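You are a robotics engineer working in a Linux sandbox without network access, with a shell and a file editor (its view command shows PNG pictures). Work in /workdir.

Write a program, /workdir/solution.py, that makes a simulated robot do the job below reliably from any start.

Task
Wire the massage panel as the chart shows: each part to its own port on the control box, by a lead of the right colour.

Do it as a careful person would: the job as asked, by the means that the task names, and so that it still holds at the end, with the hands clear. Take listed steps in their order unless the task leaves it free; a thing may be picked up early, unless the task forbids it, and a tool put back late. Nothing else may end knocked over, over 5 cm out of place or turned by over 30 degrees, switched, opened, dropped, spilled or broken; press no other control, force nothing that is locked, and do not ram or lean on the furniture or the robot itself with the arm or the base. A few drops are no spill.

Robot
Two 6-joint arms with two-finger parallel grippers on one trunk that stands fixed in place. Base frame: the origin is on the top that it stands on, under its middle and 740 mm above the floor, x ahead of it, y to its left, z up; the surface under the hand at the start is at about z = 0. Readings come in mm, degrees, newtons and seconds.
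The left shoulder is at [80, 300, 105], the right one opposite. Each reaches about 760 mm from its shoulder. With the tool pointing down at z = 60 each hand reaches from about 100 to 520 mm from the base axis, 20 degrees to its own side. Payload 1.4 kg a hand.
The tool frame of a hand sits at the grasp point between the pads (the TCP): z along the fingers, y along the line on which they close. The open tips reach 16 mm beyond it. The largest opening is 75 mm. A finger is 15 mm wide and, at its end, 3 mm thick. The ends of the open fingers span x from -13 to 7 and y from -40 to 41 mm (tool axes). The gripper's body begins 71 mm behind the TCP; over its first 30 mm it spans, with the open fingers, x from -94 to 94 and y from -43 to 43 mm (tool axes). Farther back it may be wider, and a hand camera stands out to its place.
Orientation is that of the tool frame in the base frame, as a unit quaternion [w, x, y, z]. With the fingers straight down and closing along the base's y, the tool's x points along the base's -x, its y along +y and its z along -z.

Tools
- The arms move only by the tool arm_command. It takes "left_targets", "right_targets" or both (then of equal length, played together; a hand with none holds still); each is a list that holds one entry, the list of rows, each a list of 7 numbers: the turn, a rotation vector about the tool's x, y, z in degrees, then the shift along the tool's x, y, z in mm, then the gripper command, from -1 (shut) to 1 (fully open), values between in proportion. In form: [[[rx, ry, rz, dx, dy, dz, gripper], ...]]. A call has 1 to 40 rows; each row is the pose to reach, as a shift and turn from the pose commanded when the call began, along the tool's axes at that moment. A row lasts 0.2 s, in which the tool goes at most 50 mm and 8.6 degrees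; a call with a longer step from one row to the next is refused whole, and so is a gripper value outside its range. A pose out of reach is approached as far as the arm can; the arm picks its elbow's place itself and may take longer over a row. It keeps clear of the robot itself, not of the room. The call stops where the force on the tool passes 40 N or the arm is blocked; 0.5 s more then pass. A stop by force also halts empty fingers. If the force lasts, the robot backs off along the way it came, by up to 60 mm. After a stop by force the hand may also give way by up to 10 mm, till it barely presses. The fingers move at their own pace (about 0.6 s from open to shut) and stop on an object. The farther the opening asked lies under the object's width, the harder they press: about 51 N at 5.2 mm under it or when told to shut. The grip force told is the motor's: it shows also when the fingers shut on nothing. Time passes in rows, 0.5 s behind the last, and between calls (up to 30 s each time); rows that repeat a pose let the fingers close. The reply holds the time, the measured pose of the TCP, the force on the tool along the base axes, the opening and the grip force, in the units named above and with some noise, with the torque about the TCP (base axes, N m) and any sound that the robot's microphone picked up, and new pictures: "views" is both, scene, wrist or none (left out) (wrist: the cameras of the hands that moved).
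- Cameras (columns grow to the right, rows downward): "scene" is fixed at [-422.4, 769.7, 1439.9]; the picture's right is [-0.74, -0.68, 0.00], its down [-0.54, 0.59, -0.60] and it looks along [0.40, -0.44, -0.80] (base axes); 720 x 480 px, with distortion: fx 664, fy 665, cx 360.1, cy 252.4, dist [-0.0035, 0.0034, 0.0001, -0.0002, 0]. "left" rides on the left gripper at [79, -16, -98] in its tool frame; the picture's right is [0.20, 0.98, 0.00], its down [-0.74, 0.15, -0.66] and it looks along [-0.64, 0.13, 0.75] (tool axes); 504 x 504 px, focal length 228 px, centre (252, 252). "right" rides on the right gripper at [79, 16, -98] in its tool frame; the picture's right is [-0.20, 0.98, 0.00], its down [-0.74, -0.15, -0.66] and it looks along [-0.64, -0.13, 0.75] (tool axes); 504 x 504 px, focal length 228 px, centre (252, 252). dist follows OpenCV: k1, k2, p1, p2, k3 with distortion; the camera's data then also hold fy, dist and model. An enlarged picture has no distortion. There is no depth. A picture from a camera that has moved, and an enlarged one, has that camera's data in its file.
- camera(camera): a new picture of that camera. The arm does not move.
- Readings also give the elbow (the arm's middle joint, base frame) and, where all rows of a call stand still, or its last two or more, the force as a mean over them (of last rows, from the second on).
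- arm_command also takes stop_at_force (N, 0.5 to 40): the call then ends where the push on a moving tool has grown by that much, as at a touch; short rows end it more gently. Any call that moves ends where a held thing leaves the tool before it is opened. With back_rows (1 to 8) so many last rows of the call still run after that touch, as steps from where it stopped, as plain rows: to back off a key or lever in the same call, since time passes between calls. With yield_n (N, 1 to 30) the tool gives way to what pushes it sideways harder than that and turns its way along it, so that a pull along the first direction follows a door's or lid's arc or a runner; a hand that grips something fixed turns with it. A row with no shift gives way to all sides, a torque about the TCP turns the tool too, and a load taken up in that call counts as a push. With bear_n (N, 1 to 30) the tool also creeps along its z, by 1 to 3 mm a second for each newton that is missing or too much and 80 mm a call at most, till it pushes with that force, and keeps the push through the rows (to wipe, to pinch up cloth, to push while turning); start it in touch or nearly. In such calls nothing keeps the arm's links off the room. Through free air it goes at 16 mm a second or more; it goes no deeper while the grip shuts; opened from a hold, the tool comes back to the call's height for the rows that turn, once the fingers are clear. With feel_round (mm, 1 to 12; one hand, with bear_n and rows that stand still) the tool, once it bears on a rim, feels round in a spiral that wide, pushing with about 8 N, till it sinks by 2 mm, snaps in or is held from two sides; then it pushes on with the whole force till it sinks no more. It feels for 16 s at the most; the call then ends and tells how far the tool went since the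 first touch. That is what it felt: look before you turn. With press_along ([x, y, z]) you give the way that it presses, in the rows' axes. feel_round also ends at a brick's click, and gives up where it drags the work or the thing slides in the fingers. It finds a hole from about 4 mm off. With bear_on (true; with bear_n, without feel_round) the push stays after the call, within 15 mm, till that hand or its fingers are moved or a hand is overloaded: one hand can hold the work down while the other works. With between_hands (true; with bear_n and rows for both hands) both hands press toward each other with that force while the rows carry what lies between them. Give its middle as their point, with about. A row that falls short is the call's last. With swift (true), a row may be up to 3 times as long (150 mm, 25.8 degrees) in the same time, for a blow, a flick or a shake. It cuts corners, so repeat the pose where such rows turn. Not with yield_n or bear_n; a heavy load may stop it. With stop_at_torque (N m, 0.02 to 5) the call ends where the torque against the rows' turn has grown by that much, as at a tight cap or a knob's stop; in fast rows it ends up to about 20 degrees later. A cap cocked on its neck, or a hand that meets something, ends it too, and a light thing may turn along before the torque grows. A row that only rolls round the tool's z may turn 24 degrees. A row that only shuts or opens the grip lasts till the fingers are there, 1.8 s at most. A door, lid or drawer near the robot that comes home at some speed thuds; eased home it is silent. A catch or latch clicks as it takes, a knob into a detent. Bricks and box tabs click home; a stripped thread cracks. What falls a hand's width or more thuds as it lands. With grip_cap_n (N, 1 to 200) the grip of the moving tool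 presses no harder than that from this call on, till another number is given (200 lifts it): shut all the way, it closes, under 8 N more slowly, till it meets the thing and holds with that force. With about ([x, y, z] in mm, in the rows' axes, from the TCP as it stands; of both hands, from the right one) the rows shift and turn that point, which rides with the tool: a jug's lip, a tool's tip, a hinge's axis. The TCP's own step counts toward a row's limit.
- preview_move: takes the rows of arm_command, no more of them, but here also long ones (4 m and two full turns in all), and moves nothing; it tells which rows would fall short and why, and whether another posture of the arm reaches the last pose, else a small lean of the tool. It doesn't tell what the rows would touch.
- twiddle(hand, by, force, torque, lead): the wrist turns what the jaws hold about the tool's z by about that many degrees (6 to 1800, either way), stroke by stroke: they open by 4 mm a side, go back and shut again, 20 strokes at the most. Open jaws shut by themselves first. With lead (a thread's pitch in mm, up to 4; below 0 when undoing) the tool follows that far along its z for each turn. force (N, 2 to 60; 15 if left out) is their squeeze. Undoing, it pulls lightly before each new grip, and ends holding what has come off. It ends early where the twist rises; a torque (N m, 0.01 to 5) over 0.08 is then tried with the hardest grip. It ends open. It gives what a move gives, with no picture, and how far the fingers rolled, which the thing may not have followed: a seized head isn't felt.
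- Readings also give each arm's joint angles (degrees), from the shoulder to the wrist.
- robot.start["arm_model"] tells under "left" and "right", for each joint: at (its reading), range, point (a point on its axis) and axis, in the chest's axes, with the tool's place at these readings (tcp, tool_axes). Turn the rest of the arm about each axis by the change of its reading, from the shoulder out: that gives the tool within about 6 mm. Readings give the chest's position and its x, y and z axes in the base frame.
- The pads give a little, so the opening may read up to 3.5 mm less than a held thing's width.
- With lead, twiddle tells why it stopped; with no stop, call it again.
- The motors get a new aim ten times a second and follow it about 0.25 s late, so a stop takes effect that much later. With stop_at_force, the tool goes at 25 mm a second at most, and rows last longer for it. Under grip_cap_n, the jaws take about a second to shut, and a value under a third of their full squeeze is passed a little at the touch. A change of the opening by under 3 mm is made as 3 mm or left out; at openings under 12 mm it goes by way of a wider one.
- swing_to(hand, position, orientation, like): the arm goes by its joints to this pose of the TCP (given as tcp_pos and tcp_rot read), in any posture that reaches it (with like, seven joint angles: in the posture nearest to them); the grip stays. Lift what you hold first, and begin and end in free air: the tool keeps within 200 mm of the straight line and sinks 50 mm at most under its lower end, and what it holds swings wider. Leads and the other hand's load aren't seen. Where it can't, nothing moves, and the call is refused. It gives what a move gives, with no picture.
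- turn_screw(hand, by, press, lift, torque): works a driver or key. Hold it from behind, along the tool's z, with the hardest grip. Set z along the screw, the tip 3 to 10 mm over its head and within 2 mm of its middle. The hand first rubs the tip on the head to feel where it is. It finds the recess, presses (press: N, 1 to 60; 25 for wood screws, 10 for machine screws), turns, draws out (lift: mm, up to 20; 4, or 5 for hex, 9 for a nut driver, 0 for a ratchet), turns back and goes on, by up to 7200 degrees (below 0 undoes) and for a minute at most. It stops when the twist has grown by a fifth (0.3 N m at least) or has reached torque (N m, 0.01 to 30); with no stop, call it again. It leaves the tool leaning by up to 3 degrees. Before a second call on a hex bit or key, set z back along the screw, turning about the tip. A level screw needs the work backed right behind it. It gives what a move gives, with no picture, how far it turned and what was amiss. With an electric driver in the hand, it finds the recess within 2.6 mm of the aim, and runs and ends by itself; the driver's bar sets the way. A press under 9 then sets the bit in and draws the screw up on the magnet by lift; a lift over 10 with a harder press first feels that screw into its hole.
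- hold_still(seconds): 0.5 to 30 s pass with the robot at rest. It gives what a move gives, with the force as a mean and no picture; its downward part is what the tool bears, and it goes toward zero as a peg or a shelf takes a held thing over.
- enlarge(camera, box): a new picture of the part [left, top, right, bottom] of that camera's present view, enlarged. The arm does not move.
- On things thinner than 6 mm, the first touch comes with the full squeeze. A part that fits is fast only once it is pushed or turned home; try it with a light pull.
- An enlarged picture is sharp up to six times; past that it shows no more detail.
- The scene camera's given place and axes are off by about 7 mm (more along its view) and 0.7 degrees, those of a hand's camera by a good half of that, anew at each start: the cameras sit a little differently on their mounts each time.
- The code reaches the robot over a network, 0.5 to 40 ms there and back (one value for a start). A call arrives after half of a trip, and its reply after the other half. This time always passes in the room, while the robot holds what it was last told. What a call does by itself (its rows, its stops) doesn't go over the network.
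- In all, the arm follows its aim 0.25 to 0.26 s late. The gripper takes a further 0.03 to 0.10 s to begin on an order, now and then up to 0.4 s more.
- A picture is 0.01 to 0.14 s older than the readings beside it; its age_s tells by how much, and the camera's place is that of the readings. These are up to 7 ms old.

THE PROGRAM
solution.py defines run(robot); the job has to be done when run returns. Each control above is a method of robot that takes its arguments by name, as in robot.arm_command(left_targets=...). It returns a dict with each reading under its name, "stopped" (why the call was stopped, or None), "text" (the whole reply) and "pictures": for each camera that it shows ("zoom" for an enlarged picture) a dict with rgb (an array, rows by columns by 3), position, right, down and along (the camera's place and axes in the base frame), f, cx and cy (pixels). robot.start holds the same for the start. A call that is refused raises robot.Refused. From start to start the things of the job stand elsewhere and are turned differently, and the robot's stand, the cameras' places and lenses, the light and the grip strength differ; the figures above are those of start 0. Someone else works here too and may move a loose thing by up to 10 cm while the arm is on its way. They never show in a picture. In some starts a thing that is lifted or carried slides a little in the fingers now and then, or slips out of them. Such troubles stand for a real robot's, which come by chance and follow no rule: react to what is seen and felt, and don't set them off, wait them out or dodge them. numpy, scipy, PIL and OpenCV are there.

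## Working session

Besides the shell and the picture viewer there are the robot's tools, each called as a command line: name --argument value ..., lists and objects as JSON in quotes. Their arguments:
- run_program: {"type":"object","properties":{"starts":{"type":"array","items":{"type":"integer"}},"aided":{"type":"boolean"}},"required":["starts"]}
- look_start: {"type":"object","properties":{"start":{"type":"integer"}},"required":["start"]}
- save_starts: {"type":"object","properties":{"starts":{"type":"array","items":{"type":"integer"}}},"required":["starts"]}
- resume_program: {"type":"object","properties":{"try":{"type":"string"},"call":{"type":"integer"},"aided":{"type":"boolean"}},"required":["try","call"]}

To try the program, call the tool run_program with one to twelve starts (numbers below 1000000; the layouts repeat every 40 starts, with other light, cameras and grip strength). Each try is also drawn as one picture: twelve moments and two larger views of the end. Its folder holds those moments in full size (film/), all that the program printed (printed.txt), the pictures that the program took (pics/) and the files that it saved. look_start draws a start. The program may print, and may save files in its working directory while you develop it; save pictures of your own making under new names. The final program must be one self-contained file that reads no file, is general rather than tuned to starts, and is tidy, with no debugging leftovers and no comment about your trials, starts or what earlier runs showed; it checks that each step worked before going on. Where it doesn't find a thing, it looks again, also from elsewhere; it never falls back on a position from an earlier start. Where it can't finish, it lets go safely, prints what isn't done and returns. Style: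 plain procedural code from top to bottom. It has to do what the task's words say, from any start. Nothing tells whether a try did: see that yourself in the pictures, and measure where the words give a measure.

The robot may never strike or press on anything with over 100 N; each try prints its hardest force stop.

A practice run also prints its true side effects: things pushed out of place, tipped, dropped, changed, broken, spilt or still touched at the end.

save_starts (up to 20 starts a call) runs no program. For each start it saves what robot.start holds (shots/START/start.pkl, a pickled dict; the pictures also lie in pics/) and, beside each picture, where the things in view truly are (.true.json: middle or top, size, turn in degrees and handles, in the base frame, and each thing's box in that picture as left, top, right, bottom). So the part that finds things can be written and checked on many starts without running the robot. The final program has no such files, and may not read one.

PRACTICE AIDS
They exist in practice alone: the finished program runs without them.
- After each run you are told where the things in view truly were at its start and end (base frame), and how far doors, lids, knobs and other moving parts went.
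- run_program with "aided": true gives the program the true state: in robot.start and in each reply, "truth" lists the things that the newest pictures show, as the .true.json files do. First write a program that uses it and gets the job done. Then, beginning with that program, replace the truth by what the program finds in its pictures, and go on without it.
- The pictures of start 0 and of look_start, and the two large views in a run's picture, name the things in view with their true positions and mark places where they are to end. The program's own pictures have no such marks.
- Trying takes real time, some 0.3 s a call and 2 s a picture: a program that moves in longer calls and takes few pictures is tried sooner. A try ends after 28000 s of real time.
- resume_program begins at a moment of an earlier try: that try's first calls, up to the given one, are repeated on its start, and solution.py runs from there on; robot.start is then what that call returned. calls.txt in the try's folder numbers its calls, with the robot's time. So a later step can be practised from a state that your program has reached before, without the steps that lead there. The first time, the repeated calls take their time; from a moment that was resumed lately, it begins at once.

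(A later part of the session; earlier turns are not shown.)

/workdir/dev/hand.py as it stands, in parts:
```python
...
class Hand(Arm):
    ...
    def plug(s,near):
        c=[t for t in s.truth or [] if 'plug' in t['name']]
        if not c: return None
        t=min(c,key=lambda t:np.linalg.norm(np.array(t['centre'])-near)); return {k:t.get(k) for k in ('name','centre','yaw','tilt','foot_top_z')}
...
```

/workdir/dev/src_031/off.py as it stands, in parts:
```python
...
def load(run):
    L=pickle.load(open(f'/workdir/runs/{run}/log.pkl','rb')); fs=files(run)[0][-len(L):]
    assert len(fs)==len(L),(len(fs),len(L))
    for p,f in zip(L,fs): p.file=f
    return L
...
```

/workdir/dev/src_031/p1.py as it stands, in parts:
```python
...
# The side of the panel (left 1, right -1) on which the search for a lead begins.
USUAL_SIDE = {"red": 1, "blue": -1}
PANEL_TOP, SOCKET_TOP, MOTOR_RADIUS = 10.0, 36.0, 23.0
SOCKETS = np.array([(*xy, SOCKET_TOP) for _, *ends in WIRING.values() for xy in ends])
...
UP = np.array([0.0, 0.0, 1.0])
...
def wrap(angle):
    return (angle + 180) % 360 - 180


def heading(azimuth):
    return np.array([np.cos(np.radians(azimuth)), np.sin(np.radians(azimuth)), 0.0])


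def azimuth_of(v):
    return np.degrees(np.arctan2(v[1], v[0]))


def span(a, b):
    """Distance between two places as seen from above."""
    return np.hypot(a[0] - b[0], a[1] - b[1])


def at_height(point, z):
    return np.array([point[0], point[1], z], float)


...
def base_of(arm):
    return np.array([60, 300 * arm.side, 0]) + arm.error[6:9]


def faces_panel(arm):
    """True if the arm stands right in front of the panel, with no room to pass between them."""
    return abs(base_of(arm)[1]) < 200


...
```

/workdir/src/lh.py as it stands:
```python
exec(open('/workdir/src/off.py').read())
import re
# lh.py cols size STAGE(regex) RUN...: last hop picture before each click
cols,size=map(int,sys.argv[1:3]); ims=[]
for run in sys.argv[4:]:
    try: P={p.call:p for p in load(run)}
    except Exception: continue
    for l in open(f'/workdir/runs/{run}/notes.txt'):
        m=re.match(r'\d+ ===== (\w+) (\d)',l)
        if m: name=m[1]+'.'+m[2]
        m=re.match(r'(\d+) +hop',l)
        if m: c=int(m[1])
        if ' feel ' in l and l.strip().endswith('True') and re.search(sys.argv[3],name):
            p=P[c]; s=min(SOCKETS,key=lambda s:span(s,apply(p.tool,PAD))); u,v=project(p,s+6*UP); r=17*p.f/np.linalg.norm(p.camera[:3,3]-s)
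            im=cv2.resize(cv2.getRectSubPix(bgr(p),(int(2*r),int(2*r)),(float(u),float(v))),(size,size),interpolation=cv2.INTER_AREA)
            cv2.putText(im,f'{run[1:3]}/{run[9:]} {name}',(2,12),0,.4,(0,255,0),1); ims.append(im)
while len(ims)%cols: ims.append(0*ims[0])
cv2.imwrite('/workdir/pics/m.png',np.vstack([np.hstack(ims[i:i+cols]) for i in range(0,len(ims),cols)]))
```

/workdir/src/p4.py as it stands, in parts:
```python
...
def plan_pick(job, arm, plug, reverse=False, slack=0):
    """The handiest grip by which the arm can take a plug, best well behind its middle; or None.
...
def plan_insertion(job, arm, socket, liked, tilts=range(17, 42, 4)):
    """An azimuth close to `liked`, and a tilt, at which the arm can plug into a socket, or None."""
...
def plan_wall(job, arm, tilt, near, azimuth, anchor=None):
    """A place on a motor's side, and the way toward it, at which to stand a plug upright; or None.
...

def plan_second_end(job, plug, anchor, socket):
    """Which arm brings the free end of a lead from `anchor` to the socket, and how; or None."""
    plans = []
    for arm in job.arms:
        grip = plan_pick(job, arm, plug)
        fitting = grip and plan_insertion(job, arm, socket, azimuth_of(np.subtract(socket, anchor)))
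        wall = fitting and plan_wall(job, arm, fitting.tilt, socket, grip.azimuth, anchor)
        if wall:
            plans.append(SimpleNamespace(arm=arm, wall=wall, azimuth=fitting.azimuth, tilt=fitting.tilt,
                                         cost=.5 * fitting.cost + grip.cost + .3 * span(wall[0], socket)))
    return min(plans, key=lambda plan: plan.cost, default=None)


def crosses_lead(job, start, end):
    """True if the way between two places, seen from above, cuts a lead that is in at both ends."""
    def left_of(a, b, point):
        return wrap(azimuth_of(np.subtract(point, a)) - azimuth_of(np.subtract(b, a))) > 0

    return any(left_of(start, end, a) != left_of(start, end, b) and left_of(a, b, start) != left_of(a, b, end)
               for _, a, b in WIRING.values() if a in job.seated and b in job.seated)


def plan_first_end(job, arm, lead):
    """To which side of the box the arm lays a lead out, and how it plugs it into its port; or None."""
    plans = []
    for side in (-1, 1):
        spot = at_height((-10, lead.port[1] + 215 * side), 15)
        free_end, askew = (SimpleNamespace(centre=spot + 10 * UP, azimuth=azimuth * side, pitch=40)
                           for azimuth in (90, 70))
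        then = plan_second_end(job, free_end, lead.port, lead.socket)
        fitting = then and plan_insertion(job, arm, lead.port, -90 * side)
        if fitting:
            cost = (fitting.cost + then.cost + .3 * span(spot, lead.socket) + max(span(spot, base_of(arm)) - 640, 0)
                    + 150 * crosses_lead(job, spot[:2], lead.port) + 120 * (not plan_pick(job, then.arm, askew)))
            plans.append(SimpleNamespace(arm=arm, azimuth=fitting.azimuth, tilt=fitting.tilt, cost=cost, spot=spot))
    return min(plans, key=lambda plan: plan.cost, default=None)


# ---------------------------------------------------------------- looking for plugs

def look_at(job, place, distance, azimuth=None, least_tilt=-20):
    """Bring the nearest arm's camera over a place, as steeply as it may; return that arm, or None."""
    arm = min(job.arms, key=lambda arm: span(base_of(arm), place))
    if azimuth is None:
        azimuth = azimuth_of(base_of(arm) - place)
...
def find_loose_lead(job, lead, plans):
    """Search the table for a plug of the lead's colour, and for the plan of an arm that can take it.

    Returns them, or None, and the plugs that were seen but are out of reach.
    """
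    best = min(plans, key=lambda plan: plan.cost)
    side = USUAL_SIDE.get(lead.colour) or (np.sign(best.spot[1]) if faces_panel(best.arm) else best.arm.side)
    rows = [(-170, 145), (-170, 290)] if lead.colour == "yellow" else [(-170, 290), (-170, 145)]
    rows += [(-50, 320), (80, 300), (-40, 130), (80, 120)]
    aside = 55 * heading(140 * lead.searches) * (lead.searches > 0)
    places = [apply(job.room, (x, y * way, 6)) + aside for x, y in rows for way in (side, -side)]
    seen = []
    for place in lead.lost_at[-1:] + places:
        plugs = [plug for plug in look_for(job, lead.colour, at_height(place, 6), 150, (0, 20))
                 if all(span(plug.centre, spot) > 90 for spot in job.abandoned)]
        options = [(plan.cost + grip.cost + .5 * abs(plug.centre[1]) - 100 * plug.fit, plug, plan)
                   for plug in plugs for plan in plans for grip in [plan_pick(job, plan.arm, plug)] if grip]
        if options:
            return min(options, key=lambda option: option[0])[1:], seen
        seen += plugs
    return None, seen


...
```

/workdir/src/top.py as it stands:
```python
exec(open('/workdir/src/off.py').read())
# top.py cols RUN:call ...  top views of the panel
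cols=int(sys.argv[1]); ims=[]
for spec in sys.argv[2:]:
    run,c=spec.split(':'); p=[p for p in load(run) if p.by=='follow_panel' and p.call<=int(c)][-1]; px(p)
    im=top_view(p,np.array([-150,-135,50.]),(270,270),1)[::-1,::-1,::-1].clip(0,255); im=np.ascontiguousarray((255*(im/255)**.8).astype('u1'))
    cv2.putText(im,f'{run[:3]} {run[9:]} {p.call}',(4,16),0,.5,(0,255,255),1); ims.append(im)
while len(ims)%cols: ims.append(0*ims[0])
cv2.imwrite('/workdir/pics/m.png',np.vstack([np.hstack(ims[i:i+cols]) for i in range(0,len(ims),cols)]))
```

run_program --starts '[8,48,9,49,61,50,29,69,19,59,23,63]' --aided true

```text
start 8: the program ran to its end; ended at 388 s after 256 calls; force stops 0; side effects: none; picture: runs/035_start8/film.png
truly, at the start (base frame, mm): grey lead middle [356.0, 253.0, 3.0]; grey plug middle [212.0, 253.0, 6.0], turned -90.0 degrees; grey plug middle [500.0, 253.0, 6.0], turned -90.0 degrees; grey lead middle [356.0, -187.0, 3.0]; grey plug middle [500.0, -187.0, 6.0], turned -90.0 degrees; grey lead middle [449.0, 364.0, 3.0]; grey plug middle [305.0, 358.0, 6.0], turned -88.0 degrees; grey plug middle [592.0, 370.0, 6.0], turned -87.0 degrees; grey lead middle [316.0, -296.0, 3.0]; grey plug middle [174.0, -314.0, 6.0], turned -83.0 degrees; grey plug middle [459.0, -278.0, 6.0], turned -83.0 degrees; red lead middle [333.0, 329.0, 3.0]; red plug middle [194.0, 295.0, 6.0], turned -76.0 degrees; red plug middle [468.0, 377.0, 6.0], turned -66.0 degrees; blue lead middle [356.0, -225.0, 3.0]; blue plug middle [502.0, -225.0, 6.0], turned -90.0 degrees
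truly, at the end (base frame, mm): grey lead middle [356.0, 254.0, 3.0]; grey plug middle [212.0, 253.0, 6.0], turned -90.0 degrees; grey plug middle [500.0, 253.0, 6.0], turned -90.0 degrees; grey lead middle [356.0, -187.0, 3.0]; grey plug middle [212.0, -187.0, 6.0], turned -90.0 degrees; grey plug middle [500.0, -187.0, 6.0], turned -91.0 degrees; grey lead middle [449.0, 364.0, 3.0]; grey plug middle [305.0, 358.0, 6.0], turned -88.0 degrees; grey plug middle [592.0, 370.0, 6.0], turned -87.0 degrees; grey lead middle [316.0, -296.0, 3.0]; grey plug middle [174.0, -314.0, 6.0], turned -83.0 degrees; grey plug middle [459.0, -278.0, 6.0], turned -83.0 degrees; red lead middle [333.0, 329.0, 3.0]; red plug middle [194.0, 295.0, 6.0], turned -76.0 degrees; red plug middle [468.0, 377.0, 6.0], turned -66.0 degrees; blue lead middle [340.0, 79.0, 65.0]
enough

start 48: the program ran to its end; ended at 371 s after 256 calls; force stops 0; side effects: none; picture: runs/035_start48/film.png
truly, at the start (base frame, mm): grey lead middle [356.0, 253.0, 3.0]; grey plug middle [212.0, 253.0, 6.0], turned -90.0 degrees; grey plug middle [500.0, 253.0, 6.0], turned -90.0 degrees; grey lead middle [356.0, -187.0, 3.0]; grey plug middle [500.0, -187.0, 6.0], turned -90.0 degrees; grey lead middle [449.0, 364.0, 3.0]; grey plug middle [305.0, 358.0, 6.0], turned -88.0 degrees; grey plug middle [592.0, 370.0, 6.0], turned -87.0 degrees; grey lead middle [316.0, -296.0, 3.0]; grey plug middle [174.0, -314.0, 6.0], turned -83.0 degrees; grey plug middle [459.0, -278.0, 6.0], turned -83.0 degrees; red lead middle [333.0, 329.0, 3.0]; red plug middle [194.0, 295.0, 6.0], turned -76.0 degrees; red plug middle [468.0, 377.0, 6.0], turned -66.0 degrees; blue lead middle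 [356.0, -225.0, 3.0]; blue plug middle [502.0, -225.0, 6.0], turned -90.0 degrees
truly, at the end (base frame, mm): grey lead middle [356.0, 257.0, 3.0]; grey plug middle [212.0, 253.0, 6.0], turned -90.0 degrees; grey plug middle [499.0, 253.0, 6.0], turned -94.0 degrees; grey lead middle [356.0, -187.0, 3.0]; grey plug middle [212.0, -187.0, 6.0], turned -90.0 degrees; grey plug middle [500.0, -187.0, 6.0], turned -91.0 degrees; grey lead middle [449.0, 364.0, 3.0]; grey plug middle [305.0, 358.0, 6.0], turned -88.0 degrees; grey plug middle [592.0, 370.0, 6.0], turned -87.0 degrees; grey lead middle [316.0, -296.0, 3.0]; grey plug middle [174.0, -314.0, 6.0], turned -83.0 degrees; grey plug middle [459.0, -278.0, 6.0], turned -83.0 degrees; red lead middle [333.0, 329.0, 3.0]; red plug middle [194.0, 295.0, 6.0], turned -76.0 degrees; red plug middle [468.0, 377.0, 6.0], turned -66.0 degrees; blue lead middle [341.0, 79.0, 64.0]
enough

start 9: the program ran to its end; ended at 451 s after 289 calls; force stops 0; side effects: none; picture: runs/035_start9/film.png
truly, at the start (base frame, mm): grey lead middle [391.0, 288.0, 3.0]; grey plug middle [248.0, 288.0, 6.0], turned -90.0 degrees; grey plug middle [535.0, 288.0, 6.0], turned -90.0 degrees; grey lead middle [391.0, -152.0, 3.0]; grey plug middle [248.0, -152.0, 6.0], turned -90.0 degrees; grey plug middle [535.0, -152.0, 6.0], turned -90.0 degrees; grey lead middle [388.0, 384.0, 3.0]; grey plug middle [531.0, 379.0, 6.0], turned -92.0 degrees; grey lead middle [341.0, -247.0, 3.0]; grey plug middle [202.0, -212.0, 6.0], turned -104.0 degrees; grey plug middle [481.0, -282.0, 6.0], turned -104.0 degrees; red lead middle [391.0, 326.0, 3.0]; red plug middle [248.0, 326.0, 6.0], turned -90.0 degrees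; red plug middle [535.0, 326.0, 6.0], turned -90.0 degrees; blue lead middle [406.0, -205.0, 3.0]; blue plug middle [260.0, -196.0, 6.0], turned -93.0 degrees
truly, at the end (base frame, mm): grey lead middle [391.0, 288.0, 3.0]; grey plug middle [248.0, 288.0, 6.0], turned -90.0 degrees; grey plug middle [535.0, 288.0, 6.0], turned -90.0 degrees; grey lead middle [391.0, -151.0, 3.0]; grey plug middle [248.0, -152.0, 6.0], turned -90.0 degrees; grey plug middle [535.0, -152.0, 6.0], turned -91.0 degrees; grey lead middle [388.0, 384.0, 3.0]; grey plug middle [531.0, 379.0, 6.0], turned -92.0 degrees; grey lead middle [341.0, -247.0, 3.0]; grey plug middle [202.0, -212.0, 6.0], turned -104.0 degrees; grey plug middle [481.0, -282.0, 6.0], turned -104.0 degrees; red lead middle [391.0, 326.0, 3.0]; red plug middle [535.0, 326.0, 6.0], turned -90.0 degrees; blue lead middle [375.0, 116.0, 66.0]; blue plug middle [392.0, 68.0, 48.0], turned 2.0 degrees; blue plug middle [316.0, 108.0, 45.0], turned 62.0 degrees
BATT: the plug can't be taken where it was seen.
BATT: the plug can't be taken where it was seen.
enough

start 49: the program ran to its end; ended at 382 s after 261 calls; force stops 0; side effects: none; picture: runs/035_start49/film.png
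truly, at the start (base frame, mm): grey lead middle [391.0, 288.0, 3.0]; grey plug middle [248.0, 288.0, 6.0], turned -90.0 degrees; grey plug middle [535.0, 288.0, 6.0], turned -90.0 degrees; grey lead middle [391.0, -152.0, 3.0]; grey plug middle [248.0, -152.0, 6.0], turned -90.0 degrees; grey plug middle [535.0, -152.0, 6.0], turned -90.0 degrees; grey lead middle [388.0, 384.0, 3.0]; grey plug middle [244.0, 389.0, 6.0], turned -92.0 degrees; grey plug middle [531.0, 379.0, 6.0], turned -92.0 degrees; grey lead middle [341.0, -247.0, 3.0]; grey plug middle [202.0, -212.0, 6.0], turned -104.0 degrees; grey plug middle [481.0, -282.0, 6.0], turned -104.0 degrees; red lead middle [391.0, 326.0, 3.0]; red plug middle [248.0, 326.0, 6.0], turned -90.0 degrees; red plug middle [535.0, 326.0, 6.0], turned -90.0 degrees; blue lead middle [406.0, -205.0, 3.0]
truly, at the end (base frame, mm): grey lead middle [391.0, 289.0, 3.0]; grey plug middle [248.0, 288.0, 6.0], turned -90.0 degrees; grey plug middle [535.0, 288.0, 6.0], turned -90.0 degrees; grey lead middle [391.0, -152.0, 3.0]; grey plug middle [248.0, -152.0, 6.0], turned -90.0 degrees; grey plug middle [535.0, -152.0, 6.0], turned -90.0 degrees; grey lead middle [388.0, 384.0, 3.0]; grey plug middle [244.0, 389.0, 6.0], turned -92.0 degrees; grey plug middle [531.0, 379.0, 6.0], turned -92.0 degrees; grey lead middle [341.0, -247.0, 3.0]; grey plug middle [202.0, -212.0, 6.0], turned -104.0 degrees; grey plug middle [481.0, -282.0, 6.0], turned -104.0 degrees; red lead middle [391.0, 326.0, 3.0]; red plug middle [248.0, 326.0, 6.0], turned -90.0 degrees; red plug middle [535.0, 326.0, 6.0], turned -90.0 degrees; blue lead middle [377.0, 117.0, 68.0]
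enough

start 61: the program ran to its end; ended at 362 s after 252 calls; force stops 0; side effects: none; picture: runs/035_start61/film.png
truly, at the start (base frame, mm): grey lead middle [356.0, 253.0, 3.0]; grey plug middle [212.0, 253.0, 6.0], turned -90.0 degrees; grey plug middle [500.0, 253.0, 6.0], turned -90.0 degrees; grey lead middle [356.0, -187.0, 3.0]; grey plug middle [500.0, -187.0, 6.0], turned -90.0 degrees; grey lead middle [291.0, 361.0, 3.0]; grey plug middle [435.0, 357.0, 6.0], turned -92.0 degrees; grey lead middle [339.0, -311.0, 3.0]; grey plug middle [198.0, -335.0, 6.0], turned -80.0 degrees; grey plug middle [481.0, -288.0, 6.0], turned -80.0 degrees; red lead middle [340.0, 284.0, 3.0]; red plug middle [196.0, 283.0, 6.0], turned -90.0 degrees; red plug middle [484.0, 284.0, 6.0], turned -90.0 degrees; blue lead middle [372.0, -234.0, 3.0]; blue plug middle [518.0, -242.0, 6.0], turned -93.0 degrees; yellow lead middle [191.0, 58.0, 3.0]
truly, at the end (base frame, mm): grey lead middle [356.0, 253.0, 3.0]; grey plug middle [212.0, 253.0, 6.0], turned -90.0 degrees; grey plug middle [500.0, 253.0, 6.0], turned -90.0 degrees; grey lead middle [356.0, -187.0, 3.0]; grey plug middle [500.0, -187.0, 6.0], turned -91.0 degrees; grey lead middle [291.0, 361.0, 3.0]; grey plug middle [435.0, 357.0, 6.0], turned -92.0 degrees; grey lead middle [339.0, -311.0, 3.0]; grey plug middle [198.0, -335.0, 6.0], turned -80.0 degrees; grey plug middle [481.0, -288.0, 6.0], turned -80.0 degrees; red lead middle [340.0, 284.0, 3.0]; red plug middle [196.0, 283.0, 6.0], turned -90.0 degrees; red plug middle [484.0, 284.0, 6.0], turned -90.0 degrees; blue lead middle [341.0, 81.0, 67.0]; blue plug middle [356.0, 33.0, 45.0], turned -1.0 degrees;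 blue plug middle [280.0, 73.0, 45.0], turned 62.0 degrees
enough

start 50: the program ran to its end; ended at 378 s after 263 calls; force stops 0; side effects: none; picture: runs/035_start50/film.png
truly, at the start (base frame, mm): grey lead middle [356.0, 253.0, 3.0]; grey plug middle [212.0, 253.0, 6.0], turned -90.0 degrees; grey plug middle [500.0, 253.0, 6.0], turned -90.0 degrees; grey lead middle [356.0, -187.0, 3.0]; grey plug middle [500.0, -187.0, 6.0], turned -90.0 degrees; grey lead middle [313.0, 372.0, 3.0]; grey plug middle [170.0, 366.0, 6.0], turned -88.0 degrees; grey plug middle [457.0, 377.0, 6.0], turned -88.0 degrees; grey lead middle [299.0, -296.0, 3.0]; grey plug middle [440.0, -326.0, 6.0], turned -102.0 degrees; red lead middle [345.0, 290.0, 3.0]; red plug middle [202.0, 282.0, 6.0], turned -87.0 degrees; red plug middle [489.0, 297.0, 6.0], turned -87.0 degrees; blue lead middle [343.0, -224.0, 3.0]; blue plug middle [489.0, -228.0, 6.0], turned -92.0 degrees; yellow lead middle [187.0, 2.0, 3.0]
truly, at the end (base frame, mm): grey lead middle [356.0, 254.0, 3.0]; grey plug middle [212.0, 253.0, 6.0], turned -90.0 degrees; grey plug middle [500.0, 253.0, 6.0], turned -90.0 degrees; grey lead middle [356.0, -186.0, 3.0]; grey plug middle [212.0, -187.0, 6.0], turned -90.0 degrees; grey plug middle [500.0, -187.0, 6.0], turned -92.0 degrees; grey lead middle [313.0, 372.0, 3.0]; grey plug middle [170.0, 366.0, 6.0], turned -88.0 degrees; grey plug middle [457.0, 377.0, 6.0], turned -88.0 degrees; grey lead middle [299.0, -296.0, 3.0]; grey plug middle [158.0, -267.0, 6.0], turned -102.0 degrees; grey plug middle [440.0, -326.0, 6.0], turned -102.0 degrees; red lead middle [345.0, 290.0, 3.0]; red plug middle [202.0, 282.0, 6.0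], turned -87.0 degrees; red plug middle [489.0, 297.0, 6.0], turned -87.0 degrees; blue lead middle [340.0, 79.0, 65.0]
enough

start 29: the program ran to its end; ended at 409 s after 274 calls; force stops 0; side effects: none; picture: runs/035_start29/film.png
truly, at the start (base frame, mm): grey lead middle [356.0, 253.0, 3.0]; grey plug middle [500.0, 253.0, 6.0], turned -90.0 degrees; grey lead middle [356.0, -187.0, 3.0]; grey plug middle [212.0, -187.0, 6.0], turned -90.0 degrees; grey plug middle [500.0, -187.0, 6.0], turned -90.0 degrees; grey lead middle [287.0, 357.0, 3.0]; grey plug middle [146.0, 331.0, 6.0], turned -80.0 degrees; grey plug middle [429.0, 382.0, 6.0], turned -80.0 degrees; grey lead middle [308.0, -269.0, 3.0]; grey plug middle [168.0, -242.0, 6.0], turned -107.0 degrees; grey plug middle [451.0, -287.0, 6.0], turned -99.0 degrees; red lead middle [342.0, 291.0, 3.0]; red plug middle [199.0, 292.0, 6.0], turned -91.0 degrees; red plug middle [486.0, 289.0, 6.0], turned -91.0 degrees; blue lead middle [366.0, -224.0, 3.0]; blue plug middle [221.0, -207.0, 6.0], turned -99.0 degrees
truly, at the end (base frame, mm): grey lead middle [356.0, 253.0, 3.0]; grey plug middle [212.0, 253.0, 6.0], turned -90.0 degrees; grey plug middle [500.0, 253.0, 6.0], turned -90.0 degrees; grey lead middle [355.0, -187.0, 3.0]; grey plug middle [211.0, -188.0, 6.0], turned -90.0 degrees; grey plug middle [499.0, -187.0, 6.0], turned -90.0 degrees; grey lead middle [287.0, 357.0, 3.0]; grey plug middle [146.0, 331.0, 6.0], turned -80.0 degrees; grey plug middle [429.0, 382.0, 6.0], turned -80.0 degrees; grey lead middle [308.0, -269.0, 3.0]; grey plug middle [168.0, -242.0, 6.0], turned -107.0 degrees; grey plug middle [451.0, -287.0, 6.0], turned -99.0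 degrees; red lead middle [342.0, 291.0, 3.0]; red plug middle [199.0, 292.0, 6.0], turned -91.0 degrees; red plug middle [486.0, 289.0, 6.0], turned -91.0 degrees; blue lead middle [337.0, 81.0, 63.0]
HAND: stopped in row 6 (right hand): the force on the tool changed by as much as was asked; the commanded pose now lies on the row's line, as far along as the tool got.
enough

start 69: the program ran to its end; ended at 497 s after 338 calls; force stops 0; side effects: none; picture: runs/035_start69/film.png
truly, at the start (base frame, mm): grey lead middle [356.0, 253.0, 3.0]; grey plug middle [212.0, 253.0, 6.0], turned -90.0 degrees; grey plug middle [500.0, 253.0, 6.0], turned -90.0 degrees; grey lead middle [356.0, -187.0, 3.0]; grey plug middle [500.0, -187.0, 6.0], turned -90.0 degrees; grey lead middle [287.0, 357.0, 3.0]; grey plug middle [146.0, 331.0, 6.0], turned -80.0 degrees; grey plug middle [429.0, 382.0, 6.0], turned -80.0 degrees; grey lead middle [308.0, -269.0, 3.0]; grey plug middle [451.0, -287.0, 6.0], turned -99.0 degrees; red lead middle [342.0, 291.0, 3.0]; red plug middle [199.0, 292.0, 6.0], turned -91.0 degrees; red plug middle [486.0, 289.0, 6.0], turned -91.0 degrees; blue lead middle [366.0, -224.0, 3.0]; blue plug middle [512.0, -229.0, 6.0], turned -89.0 degrees; yellow lead middle [237.0, 65.0, 3.0]
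truly, at the end (base frame, mm): grey lead middle [356.0, 253.0, 3.0]; grey plug middle [212.0, 253.0, 6.0], turned -90.0 degrees; grey plug middle [500.0, 253.0, 6.0], turned -90.0 degrees; grey lead middle [355.0, -186.0, 3.0]; grey plug middle [499.0, -187.0, 6.0], turned -93.0 degrees; grey lead middle [287.0, 357.0, 3.0]; grey plug middle [146.0, 331.0, 6.0], turned -80.0 degrees; grey plug middle [429.0, 382.0, 6.0], turned -80.0 degrees; grey lead middle [308.0, -269.0, 3.0]; grey plug middle [168.0, -242.0, 6.0], turned -107.0 degrees; grey plug middle [451.0, -287.0, 6.0], turned -99.0 degrees; red lead middle [342.0, 295.0, 3.0]; red plug middle [199.0, 292.0, 6.0], turned -90.0 degrees; red plug middle [486.0, 289.0, 6.0], turned -96.0 degrees; blue lead middle [317.0, 49.0, 67.0]; blue plug middle [356.0, 33.0, 45.0], turned 0.0 degrees
HAND: the plug sits badly in the fingers.
enough

start 19: the program ran to its end; ended at 343 s after 239 calls; force stops 0; side effects: none; picture: runs/035_start19/film.png
truly, at the start (base frame, mm): grey lead middle [356.0, 606.0, 3.0]; grey plug middle [212.0, 606.0, 6.0], turned -90.0 degrees; grey plug middle [500.0, 606.0, 6.0], turned -90.0 degrees; grey lead middle [364.0, 164.0, 3.0]; grey plug middle [221.0, 159.0, 6.0], turned -88.0 degrees; grey plug middle [508.0, 168.0, 6.0], turned -88.0 degrees; grey lead middle [379.0, 676.0, 3.0]; grey plug middle [236.0, 688.0, 6.0], turned -95.0 degrees; grey plug middle [522.0, 663.0, 6.0], turned -95.0 degrees; grey lead middle [434.0, 70.0, 3.0]; grey plug middle [293.0, 41.0, 6.0], turned -79.0 degrees; grey plug middle [575.0, 98.0, 6.0], turned -79.0 degrees; red lead middle [356.0, 645.0, 3.0]; red plug middle [212.0, 644.0, 6.0], turned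 -90.0 degrees; red plug middle [500.0, 644.0, 6.0], turned -90.0 degrees; blue lead middle [343.0, 97.0, 3.0]
truly, at the end (base frame, mm): grey lead middle [356.0, 606.0, 3.0]; grey plug middle [212.0, 606.0, 6.0], turned -90.0 degrees; grey plug middle [500.0, 606.0, 6.0], turned -90.0 degrees; grey lead middle [364.0, 164.0, 3.0]; grey plug middle [220.0, 159.0, 6.0], turned -88.0 degrees; grey plug middle [508.0, 168.0, 6.0], turned -88.0 degrees; grey lead middle [379.0, 676.0, 3.0]; grey plug middle [236.0, 688.0, 6.0], turned -95.0 degrees; grey plug middle [522.0, 663.0, 6.0], turned -95.0 degrees; grey lead middle [434.0, 70.0, 3.0]; grey plug middle [293.0, 41.0, 6.0], turned -79.0 degrees; grey plug middle [575.0, 98.0, 6.0], turned -78.0 degrees; red lead middle [356.0, 645.0, 3.0]; red plug middle [212.0, 644.0, 6.0], turned -90.0 degrees; red plug middle [500.0, 644.0, 6.0], turned -90.0 degrees; blue lead middle [314.0, 413.0, 60.0]
enough

start 59: the program ran to its end; ended at 351 s after 243 calls; force stops 0; side effects: none; picture: runs/035_start59/film.png
truly, at the start (base frame, mm): grey lead middle [356.0, 606.0, 3.0]; grey plug middle [212.0, 606.0, 6.0], turned -90.0 degrees; grey plug middle [500.0, 606.0, 6.0], turned -90.0 degrees; grey lead middle [364.0, 164.0, 3.0]; grey plug middle [221.0, 159.0, 6.0], turned -88.0 degrees; grey plug middle [508.0, 168.0, 6.0], turned -88.0 degrees; grey lead middle [379.0, 676.0, 3.0]; grey plug middle [236.0, 688.0, 6.0], turned -95.0 degrees; grey plug middle [522.0, 663.0, 6.0], turned -95.0 degrees; grey lead middle [434.0, 70.0, 3.0]; grey plug middle [293.0, 41.0, 6.0], turned -79.0 degrees; grey plug middle [575.0, 98.0, 6.0], turned -79.0 degrees; red lead middle [356.0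, 645.0, 3.0]; red plug middle [212.0, 644.0, 6.0], turned -90.0 degrees; red plug middle [500.0, 644.0, 6.0], turned -90.0 degrees; blue lead middle [343.0, 97.0, 3.0]
truly, at the end (base frame, mm): grey lead middle [356.0, 606.0, 3.0]; grey plug middle [212.0, 606.0, 6.0], turned -90.0 degrees; grey plug middle [500.0, 606.0, 6.0], turned -90.0 degrees; grey lead middle [364.0, 164.0, 3.0]; grey plug middle [220.0, 159.0, 6.0], turned -88.0 degrees; grey plug middle [508.0, 168.0, 6.0], turned -90.0 degrees; grey lead middle [379.0, 676.0, 3.0]; grey plug middle [236.0, 688.0, 6.0], turned -95.0 degrees; grey plug middle [522.0, 663.0, 6.0], turned -95.0 degrees; grey lead middle [434.0, 70.0, 3.0]; grey plug middle [293.0, 41.0, 6.0], turned -79.0 degrees; grey plug middle [575.0, 98.0, 6.0], turned -79.0 degrees; red lead middle [356.0, 645.0, 3.0]; red plug middle [212.0, 644.0, 6.0], turned -90.0 degrees; red plug middle [500.0, 644.0, 6.0], turned -90.0 degrees; blue lead middle [322.0, 436.0, 75.0]
enough

start 23: the program ran to its end; ended at 350 s after 243 calls; force stops 0; side effects: none; picture: runs/035_start23/film.png
truly, at the start (base frame, mm): grey lead middle [356.0, 606.0, 3.0]; grey plug middle [212.0, 606.0, 6.0], turned -90.0 degrees; grey plug middle [500.0, 606.0, 6.0], turned -90.0 degrees; grey lead middle [356.0, 166.0, 3.0]; grey plug middle [212.0, 166.0, 6.0], turned -90.0 degrees; grey plug middle [500.0, 166.0, 6.0], turned -90.0 degrees; grey lead middle [297.0, 705.0, 3.0]; grey plug middle [154.0, 722.0, 6.0], turned -97.0 degrees; grey plug middle [439.0, 688.0, 6.0], turned -97.0 degrees; grey lead middle [266.0, 58.0, 3.0]; grey plug middle [123.0, 62.0, 6.0], turned -92.0 degrees; grey plug middle [410.0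, 54.0, 6.0], turned -92.0 degrees; red lead middle [344.0, 652.0, 3.0]; red plug middle [200.0, 650.0, 6.0], turned -89.0 degrees; red plug middle [488.0, 653.0, 6.0], turned -89.0 degrees; blue lead middle [347.0, 111.0, 3.0]
truly, at the end (base frame, mm): grey lead middle [356.0, 606.0, 3.0]; grey plug middle [212.0, 606.0, 6.0], turned -90.0 degrees; grey plug middle [500.0, 606.0, 6.0], turned -90.0 degrees; grey lead middle [356.0, 167.0, 3.0]; grey plug middle [212.0, 166.0, 6.0], turned -90.0 degrees; grey plug middle [500.0, 167.0, 6.0], turned -92.0 degrees; grey lead middle [297.0, 705.0, 3.0]; grey plug middle [154.0, 722.0, 6.0], turned -97.0 degrees; grey plug middle [439.0, 688.0, 6.0], turned -97.0 degrees; grey lead middle [266.0, 58.0, 3.0]; grey plug middle [410.0, 54.0, 6.0], turned -92.0 degrees; red lead middle [344.0, 652.0, 3.0]; red plug middle [200.0, 650.0, 6.0], turned -89.0 degrees; red plug middle [488.0, 653.0, 6.0], turned -89.0 degrees; blue lead middle [306.0, 421.0, 64.0]; blue plug middle [356.0, 386.0, 45.0], turned 35.0 degrees
enough

start 63: the program ran to its end; ended at 347 s after 246 calls; force stops 0; side effects: none; picture: runs/035_start63/film.png
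truly, at the start (base frame, mm): grey lead middle [356.0, 606.0, 3.0]; grey plug middle [212.0, 606.0, 6.0], turned -90.0 degrees; grey plug middle [500.0, 606.0, 6.0], turned -90.0 degrees; grey lead middle [356.0, 166.0, 3.0]; grey plug middle [212.0, 166.0, 6.0], turned -90.0 degrees; grey plug middle [500.0, 166.0, 6.0], turned -90.0 degrees; grey lead middle [297.0, 705.0, 3.0]; grey plug middle [154.0, 722.0, 6.0], turned -97.0 degrees; grey plug middle [439.0, 688.0, 6.0], turned -97.0 degrees; grey lead middle [266.0, 58.0, 3.0]; grey plug middle [123.0, 62.0, 6.0], turned -92.0 degrees; grey plug middle [410.0, 54.0, 6.0], turned -92.0 degrees; red lead middle [344.0, 652.0, 3.0]; red plug middle [200.0, 650.0, 6.0], turned -89.0 degrees; red plug middle [488.0, 653.0, 6.0], turned -89.0 degrees; blue lead middle [347.0, 111.0, 3.0]
truly, at the end (base frame, mm): grey lead middle [356.0, 606.0, 3.0]; grey plug middle [212.0, 606.0, 6.0], turned -90.0 degrees; grey plug middle [500.0, 606.0, 6.0], turned -90.0 degrees; grey lead middle [356.0, 167.0, 3.0]; grey plug middle [212.0, 166.0, 6.0], turned -90.0 degrees; grey plug middle [500.0, 167.0, 6.0], turned -91.0 degrees; grey lead middle [297.0, 705.0, 3.0]; grey plug middle [154.0, 722.0, 6.0], turned -97.0 degrees; grey plug middle [439.0, 688.0, 6.0], turned -97.0 degrees; grey lead middle [266.0, 58.0, 3.0]; grey plug middle [410.0, 54.0, 6.0], turned -92.0 degrees; red lead middle [344.0, 652.0, 3.0]; red plug middle [200.0, 650.0, 6.0], turned -89.0 degrees; red plug middle [488.0, 653.0, 6.0], turned -89.0 degrees; blue lead middle [315.0, 420.0, 61.0]; blue plug middle [356.0, 386.0, 45.0], turned 25.0 degrees
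enough
```

```bash
cd /workdir/src; R="035_start8 035_start48 035_start9 035_start49 035_start61 035_start50 035_start29 035_start69 035_start19 035_start59 035_start23 035_start63"; for r in $R; do echo $r $(grep -h VARIANT ../runs/$r/notes.txt); done; python3 lh.py 12 135 'HAND|BATT.1' $R; cp ../pics/m.png ../pics/m2.png; python3 top.py 6 $(for r in $R; do c=$(awk '/===== HAND 0/{print $1; exit}' ../runs/$r/notes.txt); echo $r:${c:-9999}; done; for r in $R; do echo $r:9999; done); python3 -c "
import cv2,numpy as np
a=cv2.imread('/workdir/pics/m.png');b=cv2.imread('/workdir/pics/m2.png');cv2.imwrite('/workdir/pics/m.png',np.vstack([a,b]))"
```

```text
035_start8 113 VARIANT 1
035_start48 115 VARIANT 1
035_start9 151 VARIANT 1
035_start49 117 VARIANT 0
035_start61 111 VARIANT 0
035_start50 119 VARIANT 0
035_start29 119 VARIANT 1
035_start69 120 VARIANT 0
035_start19 100 VARIANT 0
035_start59 100 VARIANT 1
035_start23 104 VARIANT 1
035_start63 108 VARIANT 0
```

View /workdir/pics/m.png

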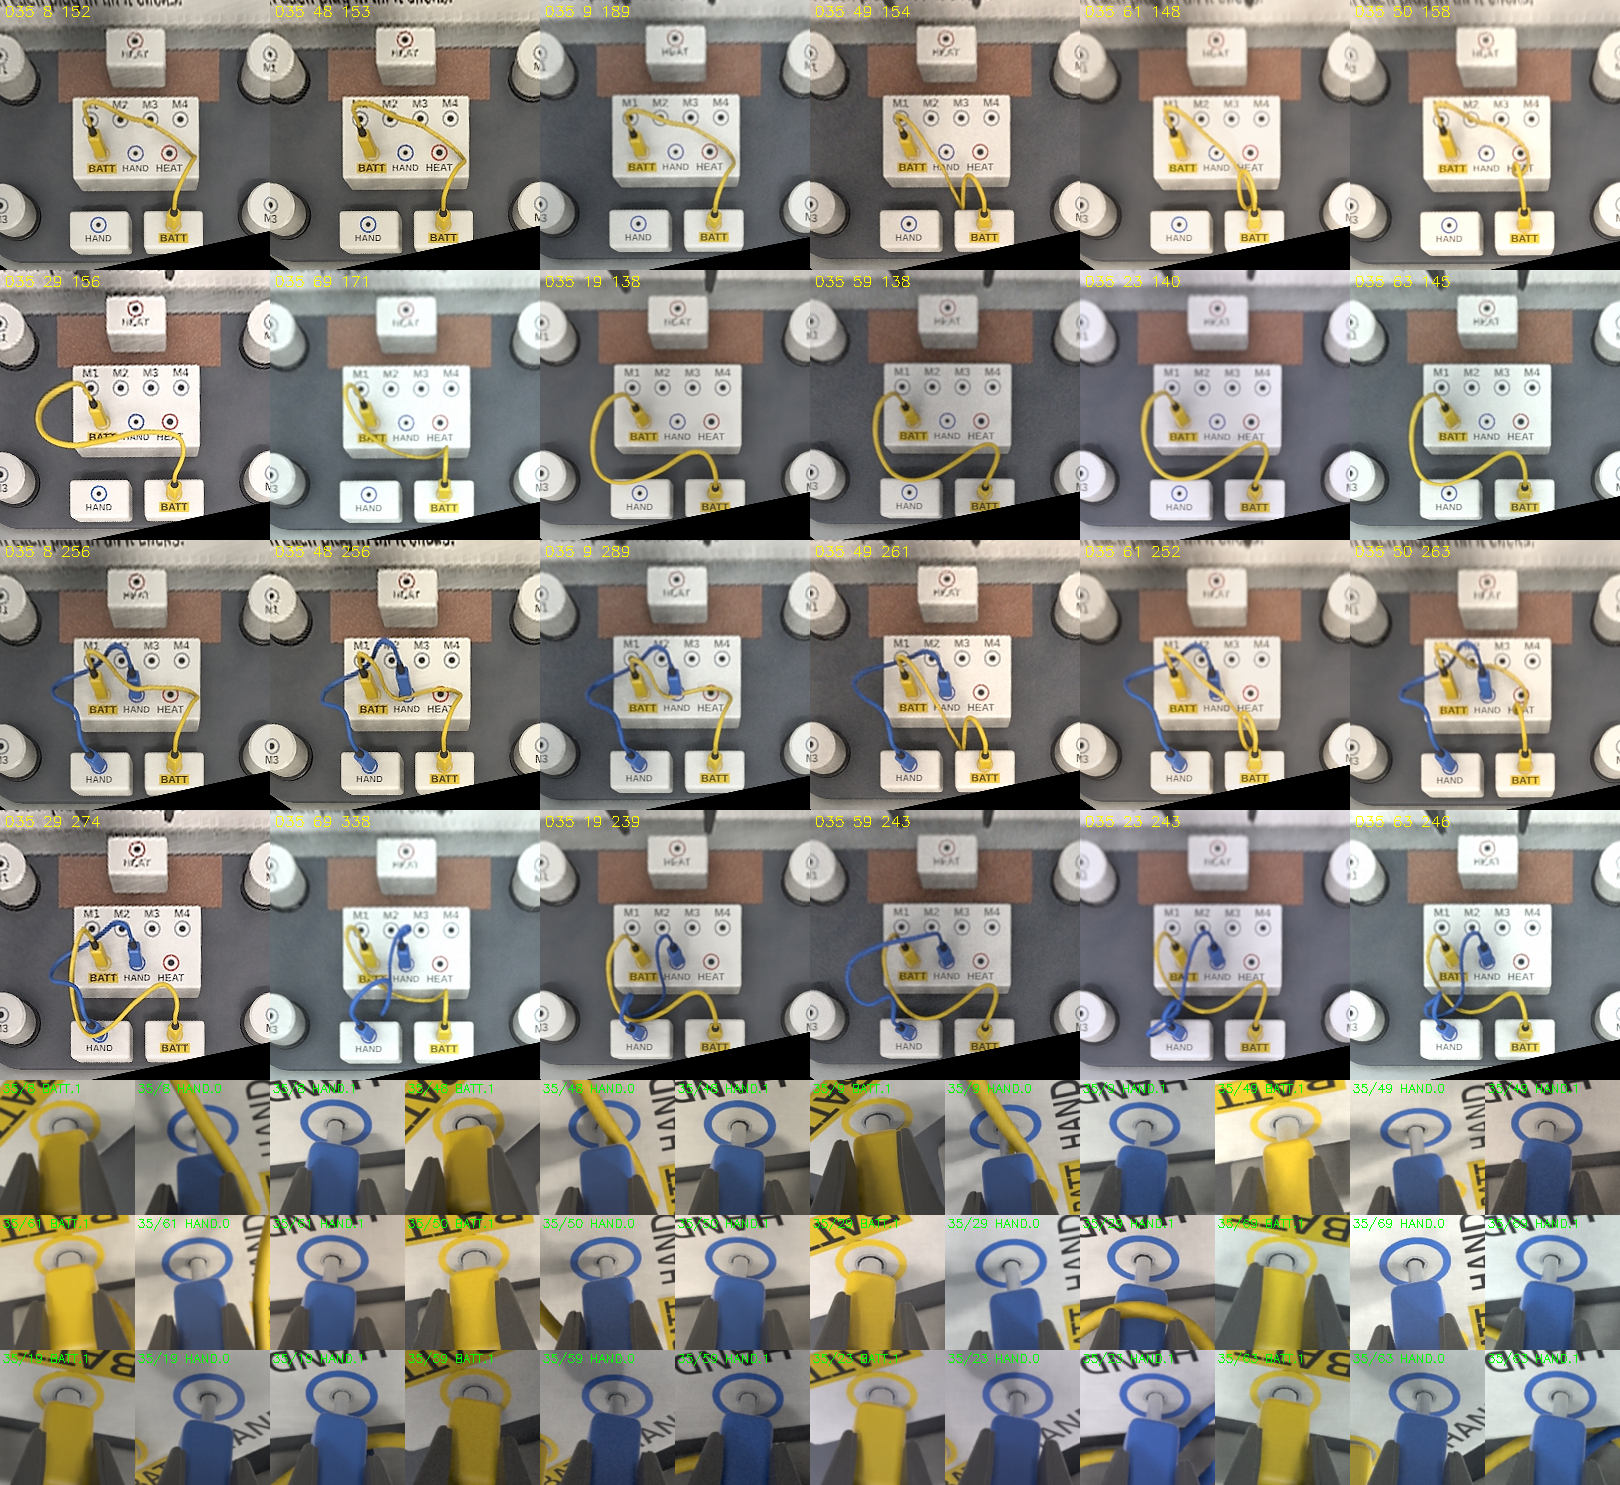

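```bash
cd /workdir/src; python3 - <<'E'
s=open('p4.py').read()
old=s[s.index('def plan_second_end('):s.index('def crosses_lead(')]
new='''def plan_second_end(job, plug, anchor, socket):
    """Which arm brings the free end of a lead from `anchor` to the socket, and how; or None."""
    liked = azimuth_of(np.subtract(socket, anchor))
    if plug.colour == "yellow":
        liked += SLACK_TURN["left" if plug.centre[1] > 0 else "right"]
    plans = []
    for arm in job.arms:
        grip = plan_pick(job, arm, plug)
        fitting = grip and plan_insertion(job, arm, socket, liked)
        wall = fitting and plan_wall(job, arm, fitting.tilt, socket, grip.azimuth, anchor)
        if wall:
            plans.append(SimpleNamespace(arm=arm, wall=wall, azimuth=fitting.azimuth, tilt=fitting.tilt,
                                         cost=.5 * fitting.cost + grip.cost + .3 * span(wall[0], socket)))
    return min(plans, key=lambda plan: plan.cost, default=None)


'''
s=s.replace(old,new)
old=s[s.index('def plan_first_end('):s.index('# ---------------------------------------------------------------- looking for plugs')]
new='''def plan_first_end(job, arm, lead):
    """To which side of the box the arm lays a lead out, and how it plugs it into its port; or None.

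    An arm that faces the panel best lays the slackest leads to the front left, away from the other ports.
    """
    ways = [(0, 90 * side, at_height((-10, lead.port[1] + 215 * side), 15)) for side in (-1, 1)]
    if faces_panel(arm) and span(lead.port, lead.socket) < 110:
        ways.append((-400, 135, at_height(lead.port, 15) + 215 * heading(135)))
    plans = []
    for cost, way, spot in ways:
        free_end, askew = (SimpleNamespace(colour=lead.colour, centre=spot + 10 * UP, azimuth=azimuth, pitch=40)
                           for azimuth in (way, way - 20 * np.sign(way)))
        then = plan_second_end(job, free_end, lead.port, lead.socket)
        fitting = then and plan_insertion(job, arm, lead.port, wrap(way + 180))
        if fitting:
            cost += (fitting.cost + then.cost + .3 * span(spot, lead.socket) + max(span(spot, base_of(arm)) - 640, 0)
                     + 150 * crosses_lead(job, spot[:2], lead.port) + 120 * (not plan_pick(job, then.arm, askew)))
            plans.append(SimpleNamespace(arm=arm, azimuth=fitting.azimuth, tilt=fitting.tilt, cost=cost, spot=spot))
    return min(plans, key=lambda plan: plan.cost, default=None)


'''
s=s.replace(old,new)
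old='''    side = USUAL_SIDE.get(lead.colour) or (np.sign(best.spot[1]) if faces_panel(best.arm) else best.arm.side)
'''
new='''    near = best.spot if faces_panel(best.arm) and lead.colour == "grey" else base_of(best.arm)
    side = USUAL_SIDE.get(lead.colour, 1 if near[1] > 0 else -1)
'''
assert old in s; s=s.replace(old,new)
open('p4.py','w').write(s)
s=open('p1.py').read()
old='''USUAL_SIDE = {"red": 1, "blue": -1}
'''
new=old+'''# By the side it comes from, the turn of the second yellow plug that lets the slack fall clear of the sockets.
SLACK_TURN = {"left": -60, "right": -15}
'''
assert old in s; s=s.replace(old,new); open('p1.py','w').write(s)
E
cat > pl.py <<'E'
exec(open('/workdir/src/off.py').read())
for run in sys.argv[1:]:
    f=sorted(glob.glob(f'/workdir/runs/{run}/job*.pkl'),key=lambda f:int(f.split('job')[-1][:-4]))[0]
    job=pickle.load(open(f,'rb')); print(run,[base_of(a).round() for a in job.arms])
    for lead in job.leads:
        ps=[p for p in (plan_first_end(job,a,lead) for a in job.arms) if p]
        print('  ',lead.name,[(p.arm.name,int(p.azimuth),p.tilt,int(p.cost),p.spot[:2].round().tolist()) for p in ps])
        job.seated[lead.port]=job.seated[lead.socket]=1
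E
python3 pl.py 035_start19 035_start23 035_start63 035_start9 035_start8 031_start7
```

```text
035_start19 [array([-320.,  -84.,   -3.])]
   BATT [('left', -45, 17, -301, [-177.0, 188.0])]
   HAND [('left', -55, 17, -172, [-177.0, 152.0])]
   M1 [('left', 100, 17, 160, [-10.0, -167.0])]
   M2 [('left', 110, 17, 63, [-10.0, -199.0])]
   M3 [('left', 110, 17, 141, [-10.0, -231.0])]
   HEAT [('left', 100, 17, 188, [-10.0, -251.0])]
   M4 [('left', 110, 17, 68, [-10.0, -263.0])]
035_start23 [array([-322.,  -89.,   -4.])]
   BATT [('left', -55, 17, -291, [-177.0, 188.0])]
   HAND [('left', -55, 17, -172, [-177.0, 152.0])]
   M1 [('left', 90, 17, 154, [-10.0, -167.0])]
   M2 [('left', 110, 17, 63, [-10.0, -199.0])]
   M3 [('left', 110, 17, 141, [-10.0, -231.0])]
   HEAT [('left', 100, 17, 188, [-10.0, -251.0])]
   M4 [('left', 110, 17, 68, [-10.0, -263.0])]
035_start63 [array([-322.,  -90.,   -4.])]
   BATT [('left', -55, 17, -291, [-177.0, 188.0])]
   HAND [('left', -55, 17, -172, [-177.0, 152.0])]
   M1 [('left', 90, 17, 155, [-10.0, -167.0])]
   M2 [('left', 110, 17, 63, [-10.0, -199.0])]
   M3 [('left', 110, 17, 141, [-10.0, -231.0])]
   HEAT [('left', 100, 17, 188, [-10.0, -251.0])]
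   M4 [('left', 110, 17, 68, [-10.0, -263.0])]
035_start9 [array([-347.,  228.,   -5.]), array([-364., -364.,   -4.])]
   BATT [('left', 90, 17, 80, [-10.0, -179.0]), ('right', 200, 29, 228, [-10.0, -179.0])]
   HAND [('left', -110, 17, 104, [-10.0, 215.0]), ('right', -90, 25, 149, [-10.0, 215.0])]
   M1 [('left', -100, 17, 71, [-10.0, 263.0]), ('right', -100, 37, 217, [-10.0, 263.0])]
   M2 [('left', 110, 17, 92, [-10.0, -199.0]), ('right', 190, 33, 221, [-10.0, -199.0])]
   M3 [('left', -110, 17, 53, [-10.0, 199.0]), ('right', -100, 29, 104, [-10.0, 199.0])]
   HEAT [('left', 100, 17, 259, [-10.0, -251.0]), ('right', 160, 21, 341, [-10.0, -251.0])]
   M4 [('left', 110, 17, 68, [-10.0, -263.0]), ('right', 190, 21, 161, [-10.0, -263.0])]
035_start8 [array([-335.,  264.,   -1.]), array([-326., -331.,   -2.])]
   BATT [('left', 90, 17, 75, [-10.0, -179.0]), ('right', -90, 17, 166, [-10.0, 251.0])]
   HAND [('left', -110, 17, 104, [-10.0, 215.0]), ('right', -90, 17, 84, [-10.0, 215.0])]
   M1 [('left', -110, 17, 81, [-10.0, 263.0]), ('right', -100, 25, 128, [-10.0, 263.0])]
   M2 [('left', 110, 17, 59, [-10.0, -199.0]), ('right', 180, 21, 144, [-10.0, -199.0])]
   M3 [('left', -130, 17, 73, [-10.0, 199.0]), ('right', -90, 17, 33, [-10.0, 199.0])]
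   HEAT [('left', 100, 17, 240, [-10.0, -251.0]), ('right', 120, 17, 260, [-10.0, -251.0])]
   M4 [('left', 110, 17, 68, [-10.0, -263.0]), ('right', 130, 17, 88, [-10.0, -263.0])]
031_start7 [array([-334.,  231.,   -7.]), array([-365., -367.,   -1.])]
   BATT [('left', 90, 17, 80, [-10.0, -179.0]), ('right', 190, 33, 228, [-10.0, -179.0])]
   HAND [('left', -110, 17, 104, [-10.0, 215.0]), ('right', -90, 25, 153, [-10.0, 215.0])]
   M1 [('left', -100, 17, 71, [-10.0, 263.0]), ('right', -100, 37, 221, [-10.0, 263.0])]
   M2 [('left', 110, 17, 92, [-10.0, -199.0]), ('right', 190, 33, 222, [-10.0, -199.0])]
   M3 [('left', -110, 17, 53, [-10.0, 199.0]), ('right', -100, 29, 107, [-10.0, 199.0])]
   HEAT [('left', 100, 17, 260, [-10.0, -251.0]), ('right', 170, 21, 342, [-10.0, -251.0])]
   M4 [('left', 110, 17, 68, [-10.0, -263.0]), ('right', 190, 21, 162, [-10.0, -263.0])]
```

```bash
cd /workdir/src; LIMIT=8 ./mk
```

```text
(no output)
```

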